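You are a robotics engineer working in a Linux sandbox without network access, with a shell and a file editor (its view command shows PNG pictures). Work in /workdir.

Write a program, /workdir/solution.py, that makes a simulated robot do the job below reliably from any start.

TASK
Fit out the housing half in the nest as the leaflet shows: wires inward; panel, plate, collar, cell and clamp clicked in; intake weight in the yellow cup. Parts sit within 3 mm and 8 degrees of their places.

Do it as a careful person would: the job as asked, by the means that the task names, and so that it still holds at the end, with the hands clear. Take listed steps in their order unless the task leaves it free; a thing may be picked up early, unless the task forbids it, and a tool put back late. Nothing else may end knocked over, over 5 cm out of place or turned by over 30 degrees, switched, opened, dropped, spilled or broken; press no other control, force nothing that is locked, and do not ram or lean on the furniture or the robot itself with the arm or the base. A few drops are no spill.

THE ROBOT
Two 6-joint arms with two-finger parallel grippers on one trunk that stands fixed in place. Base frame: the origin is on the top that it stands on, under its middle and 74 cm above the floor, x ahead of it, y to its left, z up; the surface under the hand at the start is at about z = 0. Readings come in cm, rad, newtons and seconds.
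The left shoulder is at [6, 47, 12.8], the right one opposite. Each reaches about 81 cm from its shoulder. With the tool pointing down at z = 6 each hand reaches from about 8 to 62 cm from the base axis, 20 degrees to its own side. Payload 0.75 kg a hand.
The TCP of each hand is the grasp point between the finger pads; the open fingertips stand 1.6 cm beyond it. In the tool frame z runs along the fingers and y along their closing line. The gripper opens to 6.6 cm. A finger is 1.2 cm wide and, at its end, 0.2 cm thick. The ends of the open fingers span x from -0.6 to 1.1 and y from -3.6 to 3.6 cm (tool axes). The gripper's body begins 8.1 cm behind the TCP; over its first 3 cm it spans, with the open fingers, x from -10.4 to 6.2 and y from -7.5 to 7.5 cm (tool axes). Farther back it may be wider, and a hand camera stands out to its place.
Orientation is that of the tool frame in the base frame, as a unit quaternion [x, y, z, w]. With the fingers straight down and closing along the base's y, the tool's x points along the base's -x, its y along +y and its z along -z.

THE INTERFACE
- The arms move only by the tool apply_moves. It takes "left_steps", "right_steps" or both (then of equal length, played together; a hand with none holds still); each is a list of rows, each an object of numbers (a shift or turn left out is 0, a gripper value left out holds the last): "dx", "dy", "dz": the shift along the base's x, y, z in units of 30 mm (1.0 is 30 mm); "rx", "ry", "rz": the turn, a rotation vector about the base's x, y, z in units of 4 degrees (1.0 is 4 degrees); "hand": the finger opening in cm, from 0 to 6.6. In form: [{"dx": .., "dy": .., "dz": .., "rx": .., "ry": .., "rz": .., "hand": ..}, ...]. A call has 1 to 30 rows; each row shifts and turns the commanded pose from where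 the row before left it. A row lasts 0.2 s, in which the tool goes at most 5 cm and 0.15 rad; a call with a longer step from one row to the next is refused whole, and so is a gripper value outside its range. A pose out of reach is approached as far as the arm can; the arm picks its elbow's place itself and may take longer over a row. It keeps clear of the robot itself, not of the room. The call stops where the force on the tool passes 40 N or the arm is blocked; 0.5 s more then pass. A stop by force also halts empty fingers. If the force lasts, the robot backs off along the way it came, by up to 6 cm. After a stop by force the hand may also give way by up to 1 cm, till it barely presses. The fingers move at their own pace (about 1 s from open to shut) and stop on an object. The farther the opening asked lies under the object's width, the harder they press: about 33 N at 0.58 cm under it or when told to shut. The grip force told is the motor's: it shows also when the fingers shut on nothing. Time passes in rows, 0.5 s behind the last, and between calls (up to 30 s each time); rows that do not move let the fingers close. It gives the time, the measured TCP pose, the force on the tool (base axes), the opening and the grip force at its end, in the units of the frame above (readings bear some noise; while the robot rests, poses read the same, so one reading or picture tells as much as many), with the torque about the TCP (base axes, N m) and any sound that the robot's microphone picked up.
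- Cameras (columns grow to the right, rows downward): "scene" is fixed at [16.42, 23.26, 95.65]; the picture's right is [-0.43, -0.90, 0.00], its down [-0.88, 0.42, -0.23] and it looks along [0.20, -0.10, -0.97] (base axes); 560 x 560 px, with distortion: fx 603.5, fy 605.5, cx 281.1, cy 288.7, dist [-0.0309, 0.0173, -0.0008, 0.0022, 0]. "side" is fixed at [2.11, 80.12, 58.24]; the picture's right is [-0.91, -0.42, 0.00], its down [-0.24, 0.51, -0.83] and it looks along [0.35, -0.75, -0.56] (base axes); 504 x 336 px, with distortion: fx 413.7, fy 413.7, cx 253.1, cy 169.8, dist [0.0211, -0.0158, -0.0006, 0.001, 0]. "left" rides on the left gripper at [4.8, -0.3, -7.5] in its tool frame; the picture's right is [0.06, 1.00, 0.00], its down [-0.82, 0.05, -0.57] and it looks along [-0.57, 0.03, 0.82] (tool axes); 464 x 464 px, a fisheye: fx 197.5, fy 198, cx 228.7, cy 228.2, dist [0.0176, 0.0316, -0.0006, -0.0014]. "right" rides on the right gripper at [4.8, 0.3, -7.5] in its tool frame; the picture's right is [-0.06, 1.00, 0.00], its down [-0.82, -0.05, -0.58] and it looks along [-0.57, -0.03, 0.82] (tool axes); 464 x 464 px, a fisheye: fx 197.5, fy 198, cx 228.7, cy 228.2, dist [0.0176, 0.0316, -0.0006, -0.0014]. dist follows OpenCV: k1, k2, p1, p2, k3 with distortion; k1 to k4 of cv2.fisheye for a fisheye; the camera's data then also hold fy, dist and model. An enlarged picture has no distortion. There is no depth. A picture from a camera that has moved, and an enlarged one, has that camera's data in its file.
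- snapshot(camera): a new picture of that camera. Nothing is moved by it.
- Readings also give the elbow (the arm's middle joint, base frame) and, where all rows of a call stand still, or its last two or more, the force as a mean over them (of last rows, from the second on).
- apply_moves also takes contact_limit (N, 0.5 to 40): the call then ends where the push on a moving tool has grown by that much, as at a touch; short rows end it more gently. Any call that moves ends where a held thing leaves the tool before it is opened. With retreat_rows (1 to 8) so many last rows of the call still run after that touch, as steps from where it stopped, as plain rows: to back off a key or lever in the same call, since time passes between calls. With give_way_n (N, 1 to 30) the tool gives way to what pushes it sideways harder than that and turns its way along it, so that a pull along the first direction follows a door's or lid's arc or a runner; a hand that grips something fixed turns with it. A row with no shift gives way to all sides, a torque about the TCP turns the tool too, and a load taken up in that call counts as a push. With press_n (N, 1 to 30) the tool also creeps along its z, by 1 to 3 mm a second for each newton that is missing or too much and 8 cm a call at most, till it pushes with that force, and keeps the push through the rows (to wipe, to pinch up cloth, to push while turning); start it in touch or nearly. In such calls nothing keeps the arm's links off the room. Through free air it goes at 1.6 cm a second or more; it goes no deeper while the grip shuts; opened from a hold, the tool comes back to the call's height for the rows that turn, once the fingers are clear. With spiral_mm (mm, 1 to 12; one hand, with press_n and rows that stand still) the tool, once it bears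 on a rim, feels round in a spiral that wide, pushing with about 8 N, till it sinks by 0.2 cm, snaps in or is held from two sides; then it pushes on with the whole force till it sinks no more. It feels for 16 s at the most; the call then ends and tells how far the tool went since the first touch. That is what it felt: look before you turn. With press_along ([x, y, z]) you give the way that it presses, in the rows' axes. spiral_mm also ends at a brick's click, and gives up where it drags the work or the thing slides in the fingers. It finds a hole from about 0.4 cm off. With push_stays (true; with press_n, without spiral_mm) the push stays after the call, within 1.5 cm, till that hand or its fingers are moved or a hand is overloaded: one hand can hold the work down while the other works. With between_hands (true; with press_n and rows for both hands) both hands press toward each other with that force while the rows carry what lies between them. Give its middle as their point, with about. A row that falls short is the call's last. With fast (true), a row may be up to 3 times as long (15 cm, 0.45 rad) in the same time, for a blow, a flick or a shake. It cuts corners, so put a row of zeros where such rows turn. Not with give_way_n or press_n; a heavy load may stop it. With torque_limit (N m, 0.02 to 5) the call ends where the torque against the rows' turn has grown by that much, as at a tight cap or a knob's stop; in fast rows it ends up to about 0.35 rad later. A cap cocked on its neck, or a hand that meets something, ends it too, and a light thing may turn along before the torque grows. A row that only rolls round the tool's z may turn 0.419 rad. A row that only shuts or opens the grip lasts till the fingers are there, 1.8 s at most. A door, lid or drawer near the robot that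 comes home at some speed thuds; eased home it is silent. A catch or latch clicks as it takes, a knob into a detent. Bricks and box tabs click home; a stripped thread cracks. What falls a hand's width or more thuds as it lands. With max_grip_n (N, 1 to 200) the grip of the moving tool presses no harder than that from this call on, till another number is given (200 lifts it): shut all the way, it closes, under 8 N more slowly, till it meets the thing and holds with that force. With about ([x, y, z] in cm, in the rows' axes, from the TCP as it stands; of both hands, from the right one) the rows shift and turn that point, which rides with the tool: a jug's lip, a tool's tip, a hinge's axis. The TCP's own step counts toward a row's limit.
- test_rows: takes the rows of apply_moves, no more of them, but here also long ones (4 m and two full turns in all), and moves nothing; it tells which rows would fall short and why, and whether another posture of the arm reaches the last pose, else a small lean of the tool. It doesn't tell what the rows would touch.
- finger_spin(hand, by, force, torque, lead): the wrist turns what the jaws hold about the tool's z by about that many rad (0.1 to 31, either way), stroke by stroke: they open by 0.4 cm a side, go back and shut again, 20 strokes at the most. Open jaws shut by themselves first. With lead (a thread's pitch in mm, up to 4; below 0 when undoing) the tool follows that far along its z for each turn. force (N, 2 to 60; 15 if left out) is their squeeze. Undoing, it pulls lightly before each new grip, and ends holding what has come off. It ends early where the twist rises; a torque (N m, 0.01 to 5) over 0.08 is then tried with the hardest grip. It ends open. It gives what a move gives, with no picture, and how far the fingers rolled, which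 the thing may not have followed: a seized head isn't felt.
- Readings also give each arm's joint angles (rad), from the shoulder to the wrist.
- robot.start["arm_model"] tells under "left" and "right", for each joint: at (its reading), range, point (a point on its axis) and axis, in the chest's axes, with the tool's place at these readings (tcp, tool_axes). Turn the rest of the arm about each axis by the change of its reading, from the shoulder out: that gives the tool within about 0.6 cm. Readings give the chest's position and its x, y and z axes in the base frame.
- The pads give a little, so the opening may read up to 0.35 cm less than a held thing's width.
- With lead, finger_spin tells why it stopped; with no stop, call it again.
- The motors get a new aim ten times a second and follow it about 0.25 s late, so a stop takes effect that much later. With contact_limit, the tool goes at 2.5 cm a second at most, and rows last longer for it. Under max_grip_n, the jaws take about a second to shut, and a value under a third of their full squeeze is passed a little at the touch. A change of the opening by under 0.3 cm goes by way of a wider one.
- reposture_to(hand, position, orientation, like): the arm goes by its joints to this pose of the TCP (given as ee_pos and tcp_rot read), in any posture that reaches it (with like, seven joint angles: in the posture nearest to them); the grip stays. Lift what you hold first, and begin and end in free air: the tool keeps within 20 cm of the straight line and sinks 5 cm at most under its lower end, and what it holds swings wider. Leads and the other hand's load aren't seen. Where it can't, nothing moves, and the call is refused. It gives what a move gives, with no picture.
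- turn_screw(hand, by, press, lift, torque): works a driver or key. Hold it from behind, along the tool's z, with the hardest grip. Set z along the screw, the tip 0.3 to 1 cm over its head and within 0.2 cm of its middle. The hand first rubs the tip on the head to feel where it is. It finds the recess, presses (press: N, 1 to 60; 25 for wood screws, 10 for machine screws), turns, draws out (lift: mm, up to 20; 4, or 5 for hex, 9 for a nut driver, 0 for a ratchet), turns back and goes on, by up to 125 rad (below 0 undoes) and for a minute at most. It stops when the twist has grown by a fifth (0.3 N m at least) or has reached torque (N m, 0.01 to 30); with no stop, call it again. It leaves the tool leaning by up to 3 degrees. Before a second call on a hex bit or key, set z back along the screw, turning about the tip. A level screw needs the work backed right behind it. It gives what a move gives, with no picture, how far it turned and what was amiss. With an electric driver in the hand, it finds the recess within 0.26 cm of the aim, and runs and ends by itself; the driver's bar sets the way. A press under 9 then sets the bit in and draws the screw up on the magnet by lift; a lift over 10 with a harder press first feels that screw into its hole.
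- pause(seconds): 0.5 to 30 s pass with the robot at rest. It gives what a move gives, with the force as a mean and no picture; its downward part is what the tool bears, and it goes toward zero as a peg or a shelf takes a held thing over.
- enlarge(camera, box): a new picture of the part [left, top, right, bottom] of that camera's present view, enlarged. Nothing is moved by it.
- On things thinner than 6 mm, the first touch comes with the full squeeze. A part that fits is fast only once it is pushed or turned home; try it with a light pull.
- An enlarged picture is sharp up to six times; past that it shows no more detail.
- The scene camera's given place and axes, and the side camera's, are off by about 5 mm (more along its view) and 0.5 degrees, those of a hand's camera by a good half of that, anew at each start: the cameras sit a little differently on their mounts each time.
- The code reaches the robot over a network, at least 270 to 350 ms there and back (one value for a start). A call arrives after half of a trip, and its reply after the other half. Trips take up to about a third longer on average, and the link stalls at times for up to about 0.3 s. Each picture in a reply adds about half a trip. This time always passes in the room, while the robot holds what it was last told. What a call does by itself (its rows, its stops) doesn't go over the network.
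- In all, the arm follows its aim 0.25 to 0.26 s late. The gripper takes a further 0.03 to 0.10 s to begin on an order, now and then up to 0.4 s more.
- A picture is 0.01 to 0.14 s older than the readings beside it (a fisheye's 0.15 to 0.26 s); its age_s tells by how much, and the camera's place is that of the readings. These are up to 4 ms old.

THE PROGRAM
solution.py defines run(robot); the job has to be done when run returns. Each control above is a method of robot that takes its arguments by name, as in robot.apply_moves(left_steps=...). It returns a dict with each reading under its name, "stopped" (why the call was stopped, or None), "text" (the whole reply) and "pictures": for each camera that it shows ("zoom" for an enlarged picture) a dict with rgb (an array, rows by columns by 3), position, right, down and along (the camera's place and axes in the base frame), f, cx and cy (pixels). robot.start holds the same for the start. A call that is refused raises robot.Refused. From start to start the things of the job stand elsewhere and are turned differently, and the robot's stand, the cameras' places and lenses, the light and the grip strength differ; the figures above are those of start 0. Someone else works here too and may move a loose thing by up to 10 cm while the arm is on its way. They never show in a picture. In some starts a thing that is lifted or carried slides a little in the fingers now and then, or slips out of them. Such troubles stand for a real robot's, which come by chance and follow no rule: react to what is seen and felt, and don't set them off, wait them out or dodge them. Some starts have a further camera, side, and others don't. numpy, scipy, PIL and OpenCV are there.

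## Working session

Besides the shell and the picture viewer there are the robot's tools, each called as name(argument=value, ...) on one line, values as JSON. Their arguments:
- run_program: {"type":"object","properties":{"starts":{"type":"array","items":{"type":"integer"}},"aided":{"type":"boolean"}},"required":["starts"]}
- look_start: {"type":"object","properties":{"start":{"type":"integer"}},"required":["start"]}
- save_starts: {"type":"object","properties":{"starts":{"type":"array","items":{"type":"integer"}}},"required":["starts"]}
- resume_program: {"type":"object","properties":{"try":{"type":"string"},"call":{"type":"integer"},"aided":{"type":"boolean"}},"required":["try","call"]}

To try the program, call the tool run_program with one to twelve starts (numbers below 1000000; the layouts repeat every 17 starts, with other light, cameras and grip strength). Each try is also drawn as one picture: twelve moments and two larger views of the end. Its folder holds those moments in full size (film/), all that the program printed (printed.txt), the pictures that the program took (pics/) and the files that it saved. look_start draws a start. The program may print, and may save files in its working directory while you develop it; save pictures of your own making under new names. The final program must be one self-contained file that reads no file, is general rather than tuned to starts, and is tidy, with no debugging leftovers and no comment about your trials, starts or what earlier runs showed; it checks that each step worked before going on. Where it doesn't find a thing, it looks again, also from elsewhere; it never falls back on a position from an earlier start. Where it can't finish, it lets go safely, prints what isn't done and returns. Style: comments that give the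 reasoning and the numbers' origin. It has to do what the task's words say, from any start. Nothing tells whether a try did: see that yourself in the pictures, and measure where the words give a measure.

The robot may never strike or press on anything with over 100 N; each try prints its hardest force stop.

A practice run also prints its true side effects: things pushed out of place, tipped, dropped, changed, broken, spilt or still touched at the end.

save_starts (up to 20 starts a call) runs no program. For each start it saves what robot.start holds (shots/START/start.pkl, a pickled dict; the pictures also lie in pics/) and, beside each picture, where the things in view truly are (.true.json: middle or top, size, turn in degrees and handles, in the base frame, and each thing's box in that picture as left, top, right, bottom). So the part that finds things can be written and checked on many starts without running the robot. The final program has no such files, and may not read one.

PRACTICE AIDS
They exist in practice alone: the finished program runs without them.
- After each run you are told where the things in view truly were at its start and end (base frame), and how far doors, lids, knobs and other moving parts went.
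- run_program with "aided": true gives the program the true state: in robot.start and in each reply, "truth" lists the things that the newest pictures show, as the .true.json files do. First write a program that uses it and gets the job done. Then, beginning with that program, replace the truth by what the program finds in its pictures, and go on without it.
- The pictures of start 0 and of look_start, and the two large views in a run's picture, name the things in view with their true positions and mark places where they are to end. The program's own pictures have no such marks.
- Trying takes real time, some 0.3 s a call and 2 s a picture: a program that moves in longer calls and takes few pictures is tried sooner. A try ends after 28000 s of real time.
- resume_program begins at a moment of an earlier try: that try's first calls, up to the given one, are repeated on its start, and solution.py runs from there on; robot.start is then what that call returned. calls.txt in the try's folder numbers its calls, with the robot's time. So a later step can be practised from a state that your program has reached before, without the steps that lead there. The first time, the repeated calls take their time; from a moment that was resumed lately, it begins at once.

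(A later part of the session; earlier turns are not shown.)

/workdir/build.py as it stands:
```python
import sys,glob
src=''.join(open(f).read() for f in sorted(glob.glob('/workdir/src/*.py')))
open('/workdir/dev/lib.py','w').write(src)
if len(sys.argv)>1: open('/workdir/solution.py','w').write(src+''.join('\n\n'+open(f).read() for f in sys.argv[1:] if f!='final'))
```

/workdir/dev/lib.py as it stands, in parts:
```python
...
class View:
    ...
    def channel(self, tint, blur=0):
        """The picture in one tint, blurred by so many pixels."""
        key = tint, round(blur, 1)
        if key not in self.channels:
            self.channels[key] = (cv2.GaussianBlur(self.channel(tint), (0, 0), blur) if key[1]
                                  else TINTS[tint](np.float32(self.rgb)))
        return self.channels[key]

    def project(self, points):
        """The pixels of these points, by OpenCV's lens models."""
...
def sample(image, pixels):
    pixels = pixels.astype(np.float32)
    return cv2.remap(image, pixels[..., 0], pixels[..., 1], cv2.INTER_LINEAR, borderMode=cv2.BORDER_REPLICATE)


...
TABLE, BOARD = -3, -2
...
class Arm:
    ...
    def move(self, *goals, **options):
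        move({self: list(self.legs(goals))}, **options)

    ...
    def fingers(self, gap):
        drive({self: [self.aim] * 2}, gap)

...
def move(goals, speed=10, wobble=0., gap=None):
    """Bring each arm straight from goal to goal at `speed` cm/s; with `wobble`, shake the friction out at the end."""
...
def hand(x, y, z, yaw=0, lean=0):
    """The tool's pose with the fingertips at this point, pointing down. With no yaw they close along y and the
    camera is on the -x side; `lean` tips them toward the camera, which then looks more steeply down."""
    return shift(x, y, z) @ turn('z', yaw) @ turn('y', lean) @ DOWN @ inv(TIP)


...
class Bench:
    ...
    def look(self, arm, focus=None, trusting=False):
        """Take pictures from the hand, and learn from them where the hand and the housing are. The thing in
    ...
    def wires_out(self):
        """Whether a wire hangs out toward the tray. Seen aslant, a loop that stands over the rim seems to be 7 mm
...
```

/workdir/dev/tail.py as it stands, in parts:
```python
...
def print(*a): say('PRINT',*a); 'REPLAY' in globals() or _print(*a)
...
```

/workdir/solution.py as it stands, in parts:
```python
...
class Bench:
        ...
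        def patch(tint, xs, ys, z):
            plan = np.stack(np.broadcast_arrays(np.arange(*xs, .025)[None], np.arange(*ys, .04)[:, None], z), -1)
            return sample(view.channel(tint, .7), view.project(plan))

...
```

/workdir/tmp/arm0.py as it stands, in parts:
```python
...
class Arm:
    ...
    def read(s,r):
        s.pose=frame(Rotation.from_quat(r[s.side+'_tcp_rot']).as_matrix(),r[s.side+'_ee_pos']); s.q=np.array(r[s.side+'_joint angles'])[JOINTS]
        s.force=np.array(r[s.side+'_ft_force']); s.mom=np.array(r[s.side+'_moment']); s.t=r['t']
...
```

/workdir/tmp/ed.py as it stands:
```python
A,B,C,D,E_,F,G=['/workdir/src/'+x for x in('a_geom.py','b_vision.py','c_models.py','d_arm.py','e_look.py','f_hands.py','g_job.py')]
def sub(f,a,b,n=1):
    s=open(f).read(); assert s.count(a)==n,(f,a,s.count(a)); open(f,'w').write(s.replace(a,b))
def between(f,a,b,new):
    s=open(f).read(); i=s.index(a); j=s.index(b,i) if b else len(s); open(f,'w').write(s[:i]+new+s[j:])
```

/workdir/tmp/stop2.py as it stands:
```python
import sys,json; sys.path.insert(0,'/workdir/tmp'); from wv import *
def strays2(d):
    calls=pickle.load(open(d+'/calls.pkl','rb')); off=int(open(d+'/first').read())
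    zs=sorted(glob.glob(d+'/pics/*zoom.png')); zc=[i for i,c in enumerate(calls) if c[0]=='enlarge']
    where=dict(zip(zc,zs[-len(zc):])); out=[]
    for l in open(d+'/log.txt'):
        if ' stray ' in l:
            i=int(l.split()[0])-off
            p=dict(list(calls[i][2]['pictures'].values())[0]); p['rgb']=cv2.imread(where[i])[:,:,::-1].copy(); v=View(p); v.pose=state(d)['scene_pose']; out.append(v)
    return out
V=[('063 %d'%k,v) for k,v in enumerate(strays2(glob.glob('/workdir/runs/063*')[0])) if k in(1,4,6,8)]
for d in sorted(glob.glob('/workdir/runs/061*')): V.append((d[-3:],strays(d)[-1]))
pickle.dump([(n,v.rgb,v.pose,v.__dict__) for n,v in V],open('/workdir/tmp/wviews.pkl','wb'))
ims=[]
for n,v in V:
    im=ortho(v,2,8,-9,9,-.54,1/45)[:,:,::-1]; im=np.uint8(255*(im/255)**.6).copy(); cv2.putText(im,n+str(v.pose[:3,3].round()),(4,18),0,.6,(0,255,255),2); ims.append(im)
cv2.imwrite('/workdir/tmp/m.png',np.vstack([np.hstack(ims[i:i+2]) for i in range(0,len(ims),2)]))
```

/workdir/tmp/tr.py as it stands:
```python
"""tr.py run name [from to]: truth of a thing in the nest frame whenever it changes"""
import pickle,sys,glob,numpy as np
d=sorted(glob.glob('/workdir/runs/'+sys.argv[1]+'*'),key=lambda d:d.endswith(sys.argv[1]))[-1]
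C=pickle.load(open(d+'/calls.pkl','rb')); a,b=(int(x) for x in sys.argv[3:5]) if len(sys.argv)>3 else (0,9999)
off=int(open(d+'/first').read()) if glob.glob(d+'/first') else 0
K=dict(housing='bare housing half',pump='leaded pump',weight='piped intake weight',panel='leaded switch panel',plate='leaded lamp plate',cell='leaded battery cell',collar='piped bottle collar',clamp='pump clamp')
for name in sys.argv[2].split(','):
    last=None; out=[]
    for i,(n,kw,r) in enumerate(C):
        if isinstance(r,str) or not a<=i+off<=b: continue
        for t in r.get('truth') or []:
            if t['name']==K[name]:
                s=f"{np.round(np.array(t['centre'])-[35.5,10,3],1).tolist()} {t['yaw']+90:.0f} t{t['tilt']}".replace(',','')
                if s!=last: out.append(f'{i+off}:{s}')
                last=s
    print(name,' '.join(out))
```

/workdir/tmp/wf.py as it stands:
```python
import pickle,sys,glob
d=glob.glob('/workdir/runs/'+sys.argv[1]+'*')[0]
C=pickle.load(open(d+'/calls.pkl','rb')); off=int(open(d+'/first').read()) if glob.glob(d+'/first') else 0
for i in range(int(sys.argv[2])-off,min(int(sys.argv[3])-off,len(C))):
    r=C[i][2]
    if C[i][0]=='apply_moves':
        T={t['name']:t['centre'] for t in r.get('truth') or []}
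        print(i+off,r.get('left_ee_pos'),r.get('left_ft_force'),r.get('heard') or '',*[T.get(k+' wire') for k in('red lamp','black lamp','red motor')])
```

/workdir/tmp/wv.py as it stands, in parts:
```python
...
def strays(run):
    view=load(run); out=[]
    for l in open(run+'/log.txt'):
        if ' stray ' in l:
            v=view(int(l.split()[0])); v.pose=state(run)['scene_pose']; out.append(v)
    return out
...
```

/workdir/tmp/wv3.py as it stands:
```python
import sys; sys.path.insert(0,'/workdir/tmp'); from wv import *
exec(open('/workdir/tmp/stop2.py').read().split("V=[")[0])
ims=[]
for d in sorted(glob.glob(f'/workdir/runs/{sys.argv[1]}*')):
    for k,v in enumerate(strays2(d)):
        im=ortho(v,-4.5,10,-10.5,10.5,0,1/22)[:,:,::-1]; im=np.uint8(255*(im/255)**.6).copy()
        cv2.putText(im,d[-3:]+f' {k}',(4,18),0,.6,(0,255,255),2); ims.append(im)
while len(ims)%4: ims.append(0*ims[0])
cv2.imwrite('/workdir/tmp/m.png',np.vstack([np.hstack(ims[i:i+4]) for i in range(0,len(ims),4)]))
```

```bash
cd /workdir; cat tmp/pl.txt | cut -c1-170; grep -v ' fit ' runs/072*/log.txt; python3 tmp/tr.py 072 housing; python3 tmp/wf.py 072 229 240 | cut -c1-50; python3 tmp/wv3.py 072; python3 build.py final
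```

```text
045_start235/plan_437.pkl panel False []
045_start235/plan_402.pkl panel False []
045_start235/plan_367.pkl panel False []
045_start235/plan_297.pkl panel False []
045_start235/plan_262.pkl panel False []
040_start123/plan_119.pkl pump False []
040_start123/plan_117.pkl pump False []
040_start123/plan_115.pkl pump False []
040_start123/plan_113.pkl pump False []
040_start123/plan_111.pkl pump False []
040_start123/plan_109.pkl pump False []
040_start123/plan_107.pkl pump False []
040_start123/plan_105.pkl pump False []
040_start123/plan_103.pkl pump False []
106 106
219 STEP tuck_wires
220 stray True
226 settle 1 [-0.06  0.09  0.19]
227 press 3 True off [-0.01  0.08  0.45]
228 fingers left 0 -> 0.01 tip [ 6.88  3.71 -1.97 -0.58  0.21 90.26]
230 fingers left 2.5 -> 0.92 tip [-2.83  3.64  1.23 -0.49 -0.35 90.14]
236 stray False
housing 219:[-5.9 0.0 -1.0] 0 t0 235:[-5.8 0.0 -1.0] 1 t0
229 [32.61, 12.95, 5.99] [7.4, -8.8, -0.1]  [36.1,
230 [32.56, 12.97, 5.96] [5.6, -6.6, -0.6]  [35.9,
231 [32.51, 13.12, 10.05] [0.8, -0.1, -6.0]  [36.0
232 [42.63, 15.86, 9.17] [-0.2, -0.4, -0.6]  [36.5
233 [39.18, 16.08, 8.73] [0.4, -0.6, -7.1]  [35.6,
234 [39.15, 16.12, 11.69] [1.0, -0.3, -6.9]  [35.4
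235 [15.61, 63.57, 30.01] [-2.0, -4.3, -7.6]  None
```

View /workdir/tmp/m.png

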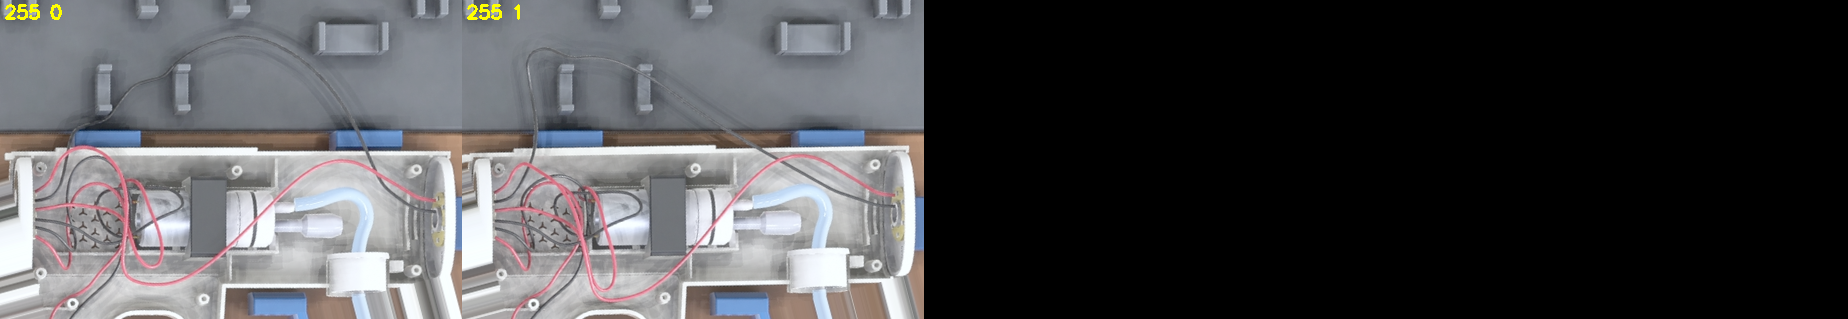

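```bash
cd /workdir && cat > tmp/e2.py <<'E'
exec(open('/workdir/tmp/ed.py').read())
between(G,"            # That leaves an arc over the rim","    def draw_in",'''            if self.wires_out():
                self.stroke_in()

    def stroke_in(self):
        """No pinch reaches the arc that stands over the rim beside the panel. The shut fingers pass 7 mm over the rim
        and stroke it to the barrel's middle; they back away from it before they rise."""
        arm = self.left
        arm.move(hand(8, 6.5, 6, 90), hand(8, 6.5, 3, 90), gap=3, speed=15, wobble=1.3)
        self.look(arm)
        arm.fingers(0)
        arm.move(*(hand(x, 6.5, height, 90) for x, height in ((7, .7), (1, .7), (3.5, 1), (3.5, 6))), speed=4)

''')
E
python3 tmp/e2.py; python3 tmp/wf.py 072 228 236 | cut -c40-130; cat > tmp/lane2.py <<'E'
import sys,json; sys.path.insert(0,'/workdir/tmp'); from wv import *
exec(open('/workdir/tmp/stop2.py').read().split("V=[")[0])
def score(v,w=6):
    lane=np.stack(np.broadcast_arrays(np.arange(4.6,9.3,.025)[None],np.arange(2.6,3.7,.04)[:,None],BOARD),-1)
    g=-sample(v.channel('dark',.7),v.project(lane)); a,b,m=g[:,:-2*w],g[:,2*w:],g[:,w:-w]
    return tuple(np.median(r.max(1))/np.median(g)*100 for r in(np.minimum(a,b)-m,np.abs(np.median([a,m,b],0)-m)))
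for d in sorted(glob.glob('/workdir/runs/06[138]*')+glob.glob('/workdir/runs/072*')):
    print(d[-12:],' | '.join('%4.1f %4.1f'%score(v) for v in (strays(d)[1:3] if '061' in d else strays2(d))))
E
python3 tmp/lane2.py
```

```text
9]  [36.1, 11.0, 4.2] [40.4, 10.1, 2.5] [35.6, 15.1, 4.1]
.1]  [36.1, 10.9, 4.0] [35.7, 10.4, 4.2] [35.1, 15.2, 3.9]
.6]  [35.9, 11.0, 4.0] [35.9, 10.5, 3.7] [34.7, 15.2, 3.9]
6.0]  [36.0, 11.0, 4.3] [35.4, 10.6, 5.4] [34.9, 15.2, 4.1]
0.6]  [36.5, 11.1, 4.6] [39.4, 11.7, 5.3] [35.0, 15.2, 4.1]
.1]  [35.6, 10.9, 4.3] [38.3, 11.7, 4.9] [34.9, 15.2, 4.0]
6.9]  [35.4, 10.8, 4.9] [37.8, 11.8, 6.6] [34.9, 15.2, 4.0]
-7.6]  None None None
061_start237  1.9  2.6 |  1.9  2.5
061_start248  1.7  2.9 |  1.4  3.1
061_start249  1.7  2.1 |  1.7  2.5
061_start250  1.9  2.4 |  1.9  2.2
061_start251  1.6  1.8 |  1.5  1.7
061_start252  1.7  2.1 |  1.4  1.7
061_start253  1.5  1.9 |  1.4  1.8
061_start254  2.0  2.1 |  1.7  1.8
061_start255 12.7 12.7 | 16.1 16.7
061_start256  2.0  2.0 |  1.9  2.0
061_start257  1.7  2.0 |  1.6  2.1
061_start258  1.9  2.2 |  1.9  2.1
063_start250 11.2 99.3 |  1.8  2.0 |  1.6  2.0 |  1.6  2.1 | 10.8 12.5 | 10.6 12.2 |  2.3  3.0 |  1.9  2.6 | 15.3 15.9
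068_start250 11.3 98.0 |  1.9  2.0 |  1.8  2.2 |  2.0  2.6 | 16.1 16.1 | 10.2 22.6 |  1.4  2.3 |  1.7  2.2
072_start255 11.2 11.2 |  5.7 22.8
```

```bash
cd /workdir && cat tmp/ed.py && grep -n "def wires_out" -A48 src/e_look.py
```

```text
A,B,C,D,E_,F,G=['/workdir/src/'+x for x in('a_geom.py','b_vision.py','c_models.py','d_arm.py','e_look.py','f_hands.py','g_job.py')]
def sub(f,a,b,n=1):
    s=open(f).read(); assert s.count(a)==n,(f,a,s.count(a)); open(f,'w').write(s.replace(a,b))
def between(f,a,b,new):
    s=open(f).read(); i=s.index(a); j=s.index(b,i) if b else len(s); open(f,'w').write(s[:i]+new+s[j:])
334:    def wires_out(self):
335-        """Whether a wire hangs out toward the tray. Seen aslant, a loop that stands over the rim seems to be 7 mm
336-        past it, so only what is farther out counts."""
337-        for arm in self.arms:
338-            self.park(arm)
339-        view = self.scene(np.array([6, 0, 0]), 11)
340-
341-        def patch(tint, xs, ys, z):
342-            plan = np.stack(np.broadcast_arrays(np.arange(*xs, .025)[None], np.arange(*ys, .04)[:, None], z), -1)
343-            return sample(view.channel(tint, .7), view.project(plan))
344-
345-        # A red wire has 45 grey levels of its tint or more, the tray next to none.
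346-        red = patch('red', (4, 14), (-8, 8), 0)
347-        # On its way out the lamp's black wire crosses the top of a blue stop, and leaves a fifth of the blue there.
348-        blue = patch('blue', (4, 4.06), (-7.8, -5.2), -.54)
349-        # On the tray it is a streak a tenth darker than what lies 1.5 mm to either side; the grain makes a fiftieth.
350-        light = -patch('dark', (4.6, 9), (2.6, 3.7), BOARD)
351-        streak = (np.minimum(light[:, :-12], light[:, 12:]) - light[:, 6:-6]).max(1)
352-        return red.max() > 30 or blue.min() < np.median(blue) / 2 or np.median(streak) > np.median(light) / 16
353-
354-    def calibrate(self, arm):
355-        """The camera sits some 3 mm off its told place. The grey fingers over the brown board show by how much."""
356-        for gap in (OPEN, 4.5, 3):
357-            arm.fingers(gap)
358-            view = arm.picture()
359-            view.pose = arm.mount
360-            view = arm.picture(box_round(view, TIP[:3, 3], 4.8))
361-            view.pose, view.hiders = arm.mount, []
362-            fingers = finger_poses(np.eye(4), arm.gap)
363-            start = search(view, fingers, arm.mount, lattice([.8, .8, 1.2, 0, 0, 0], [.1, .1, .3, 1, 1, 1]), .12)
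364-            match = fit([view], fingers, [Freedom(fingers, arm.mount, spread_of(.5, .05))], (.25, .12, .06, .04), [start])
365-            if min(match.shares.values()) > .6:
366-                arm.mount = arm.mount @ inv(twist(match.moves[0]))
367-                return
368-        raise Trouble('the fingers are not in sight')
```

```bash
cd /workdir && grep -n "def tuck_wires" -A120 src/*.py | cut -d- -f3- | head -170; cat tmp/wchk.py
```

```text
src/g_job.py:289:    def tuck_wires(self):
        """Slack that has stayed on the tray is drawn into the housing, where it stays as it is laid."""
        while self.pinches and self.wires_out():
            self.draw_in(self.pinches.pop(0))
            if self.wires_out():
                self.stroke_in()

    def stroke_in(self):
        """No pinch reaches the arc that stands over the rim beside the panel. The shut fingers pass 7 mm over the rim
        and stroke it to the barrel's middle; they back away from it before they rise."""
        arm = self.left
        arm.move(hand(8, 6.5, 6, 90), hand(8, 6.5, 3, 90), gap=3, speed=15, wobble=1.3)
        self.look(arm)
        arm.fingers(0)
        arm.move(*(hand(x, 6.5, height, 90) for x, height in ((7, .7), (1, .7), (3.5, 1), (3.5, 6))), speed=4)

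    def draw_in(self, pinch):
        """Pinch the wires on the tray, and lay them across the barrel."""
        def at(x, height):
            return hand(x, pinch.y, height, 90)

        arm = self.left
        arm.move(at(8, 6), at(8, 3), gap=pinch.gap, speed=15, wobble=1.3)
        self.look(arm)
        if pinch is BETWEEN:
            # Here the motor's wires loop out over the rim. They are brushed in first, or a finger would drag them down.
            arm.move(at(8, .8), at(3.5, .8), speed=4)
        arm.move(at(pinch.middle, .8), speed=4)
        settle({arm: at(pinch.middle, BOARD + .4)}, .2)
        # A wire that lies flat escapes unless the fingertips touch the tray, and the joints may stick 4 mm short.
        arm.press(at(pinch.middle, BOARD - .4), 3)
        try:
            arm.fingers(0)
            if arm.gap > .4:
                raise Trouble('the fingers have met more than wires')
            # The way clears the clamp by 6 mm, and ends behind the pump, which keeps the wires from springing back.
            arm.move(at(pinch.middle - 1, 2.2), at(pinch.end + .3, 2.2), at(pinch.end, .9), speed=4)
        finally:
            # Any wider, and a finger would meet the pump.
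            arm.fingers(max(2.5, arm.gap + .5))
        self.withdraw(arm)

    def put_back(self):
        """Return what is held to where it can be taken afresh. The light collar cannot drag the pump far."""
        arms = [arm for arm in self.arms if arm.held]
        names = [arm.held for arm in arms]
        if names == ['collar'] and arms[0].goal is None and distance(arms[0].pose, CRADLES['collar']) > 3.5:
            self.lower(arms[0])
        elif arms:
            usual = dict(CRADLES, clamp=SPARE @ CLAMP_RESTS[0])
            try:
                self.set_down({arm: usual[arm.held] if arm.goal is None else arm.goal for arm in arms})
            except OutOfReach:
                # This hold does not get it there. Set down where it is, it can be taken with another.
                self.empty_hands()
        for name in names + ['collar'] * ('pump' in names):
            self.forget(name)

    def recover(self):
        """After a mishap, see what is still in the fingers. One that has failed three times is put back, for a new hold."""
        for arm in self.arms:
            if arm.held:
                arm.fingers(0)
                if not arm.grips():
                    # What has fallen may have dragged its partner along.
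                    if arm.held in ('pump', 'collar'):
                        self.forget('pump')
                        self.forget('collar')
                    self.let_go(arm)
            elif arm.pose[2, 3] < 4:
                self.withdraw(arm)
        stays = self.left.held == 'housing' or self.left.held == 'pump' and 'collar' in self.inside
        if self.again % 3 == 0 and not stays or any(arm.held and arm.goal is not None for arm in self.arms):
            self.put_back()
        if not self.right.held:
            self.park(self.right)
        if 'housing' in self.last and 'housing' not in self.poses:
            self.seat_housing()

    def inspect(self):
        """What has sprung out, or is not in its place as the scene camera shows it, is marked to be done anew."""
        seen = self.survey()
        self.heed_pop('panel')
        # The pump has play in its box, and the clamp could not have clicked in over it anywhere else.
        wrong = {name for name in seen if name != 'pump' and seen[name][1] < SEEN} | {'panel'} - self.inside
        self.poses['housing'] = seen['housing'][0]
        if not self.housing_sits(self.poses['housing']):
            wrong.add('housing')
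        if not self.lies(seen['weight'][0], 'weight', .25):
            wrong.add('weight')
        if self.wires_out():
            wrong.add('wires')
        for name in wrong & self.inside:
            self.inside.remove(name)
            self.last[name] = self.place(name)
        self.undone = [name for name in ORDER if name in wrong]

    def finish(self):
        """Leave nothing in the fingers, and the hands clear."""
        self.empty_hands()
        for arm in self.arms[::-1]:
            self.park(arm)


# The leaflet's order. Pump and collar are one picture there; the collar clicks first, while the pump can still follow.
# Each part goes in with its wires facing inward; their slack can follow only once both ends are seated.
ORDER = 'housing', 'cell', 'collar', 'pump', 'clamp', 'weight', 'panel', 'plate', 'wires'
STEPS = dict(housing=[Job.seat_housing], cell=[Job.seat_cell, Job.seat_housing], collar=[Job.seat_collar],
             pump=[Job.seat_pump, Job.seat_housing], clamp=[Job.seat_clamp, Job.seat_housing], weight=[Job.seat_weight],
             panel=[Job.seat_panel], plate=[Job.seat_plate], wires=[Job.tuck_wires])
ATTEMPTS = 9  # three tries with each of three holds


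def attempt(job, step):
    """Whether a step got done, at the first go or after recovering from its mishaps."""
    for job.again in range(ATTEMPTS):
        try:
            if job.again:
                job.recover()
            step(job)
            return True
import sys,json; sys.path.insert(0,'/workdir/tmp'); from wv import *
exec(open('/workdir/tmp/stop2.py').read().split("V=[")[0])
class J: 
    arms=[]
    def __init__(s,v): s.scene=lambda *a:v
for d in sorted(glob.glob('/workdir/runs/06[123]*')):
    print(d[-12:],[int(Bench.wires_out(J(v))) for v in (strays(d) if '061' in d else strays2(d))])
```

```bash
cd /workdir && python3 - <<'E'
exec(open('/workdir/tmp/ed.py').read())
sub(E_,"""        # On the tray it is a streak a tenth darker than what lies 1.5 mm to either side; the grain makes a fiftieth.
        light = -patch('dark', (4.6, 9), (2.6, 3.7), BOARD)
        streak = (np.minimum(light[:, :-12], light[:, 12:]) - light[:, 6:-6]).max(1)
""","""        # On the tray it is a streak a tenth darker or lighter than what lies 1.5 mm to either side; grain and shadows
        # make a thirtieth.
        light = -patch('dark', (4.6, 9.3), (2.6, 3.7), BOARD)
        middle = light[:, 6:-6]
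        streak = np.abs(np.median([light[:, :-12], middle, light[:, 12:]], 0) - middle).max(1)
""")
E
python3 build.py final && awk 'length>125' solution.py; python3 -m pyflakes solution.py 2>/dev/null; python3 -c "import solution"; wc solution.py; diff tmp/solution_069.py solution.py; timeout 60 python3 tmp/wchk.py
```

```text
  1963  14371 108255 solution.py
742a743,750
>     def passes(self, start, end):
>         """Whether the wrist keeps off its end stop on the straight way between two poses. Where it is nearly stretched,
>         it rolls much farther than the tool turns. Crossing the stop shows as a jump of nearly a full turn."""
>         step = step_between(start, end)
>         rolls = np.array([self.solve(stepped(start, step * share))[0][5] for share in np.linspace(0, 1, 9)])
>         low, high = self.model['range'][-1]
>         return low + .05 < rolls.min() and rolls.max() < high - .05 and np.abs(np.diff(rolls)).max() < 2
> 
1277,1279c1285,1289
<         # On the tray it is a streak a tenth darker than what lies 1.5 mm to either side; the grain makes a fiftieth.
<         light = -patch('dark', (4.6, 9), (2.6, 3.7), BOARD)
<         streak = (np.minimum(light[:, :-12], light[:, 12:]) - light[:, 6:-6]).max(1)
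---
>         # On the tray it is a streak a tenth darker or lighter than what lies 1.5 mm to either side; grain and shadows
>         # make a thirtieth.
>         light = -patch('dark', (4.6, 9.3), (2.6, 3.7), BOARD)
>         middle = light[:, 6:-6]
>         streak = np.abs(np.median([light[:, :-12], middle, light[:, 12:]], 0) - middle).max(1)
1465a1476,1480
>     def empty_hands(self):
>         for arm in self.arms[::-1]:
>             if arm.held:
>                 self.lower(arm)
> 
1489c1504
<                         and abs(arm.solve(ends[0])[0][5] - arm.solve(ends[1])[0][5]) < 3:
---
>                         and arm.passes(*(shift(z=4) @ end for end in ends)):
1507c1522,1526
<         self.set_down({arm: goal}, gap)
---
>         try:
>             self.set_down({arm: goal}, gap)
>         except OutOfReach:
>             self.missed[name, hold.width, hold.cost] += 1
>             raise
1800a1820,1830
>             if self.wires_out():
>                 self.stroke_in()
> 
>     def stroke_in(self):
>         """No pinch reaches the arc that stands over the rim beside the panel. The shut fingers pass 7 mm over the rim
>         and stroke it to the barrel's middle; they back away from it before they rise."""
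>         arm = self.left
>         arm.move(hand(8, 6.5, 6, 90), hand(8, 6.5, 3, 90), gap=3, speed=15, wobble=1.3)
>         self.look(arm)
>         arm.fingers(0)
>         arm.move(*(hand(x, 6.5, height, 90) for x, height in ((7, .7), (1, .7), (3.5, 1), (3.5, 6))), speed=4)
1836c1866,1870
<             self.set_down({arm: usual[arm.held] if arm.goal is None else arm.goal for arm in arms})
---
>             try:
>                 self.set_down({arm: usual[arm.held] if arm.goal is None else arm.goal for arm in arms})
>             except OutOfReach:
>                 # This hold does not get it there. Set down where it is, it can be taken with another.
>                 self.empty_hands()
1881,1883c1915
<         for arm in self.arms[::-1]:
<             if arm.held:
<                 self.lower(arm)
---
>         self.empty_hands()
061_start237 [1, 0, 0]
061_start248 [1, 0, 0]
061_start249 [1, 0, 0]
061_start250 [1, 1, 1, 1, 1, 1, 1, 1]
061_start251 [1, 0, 0]
061_start252 [1, 0, 0]
061_start253 [1, 0, 0]
061_start254 [1, 0, 0]
061_start255 [1, 1, 1, 1, 1, 1, 1, 1]
061_start256 [1, 0, 0]
061_start257 [1, 0, 0]
061_start258 [1, 0, 0]
062_start255 [1, 0, 0]
063_start250 [1, 1, 1, 1, 1, 1, 1, 1, 1]
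```

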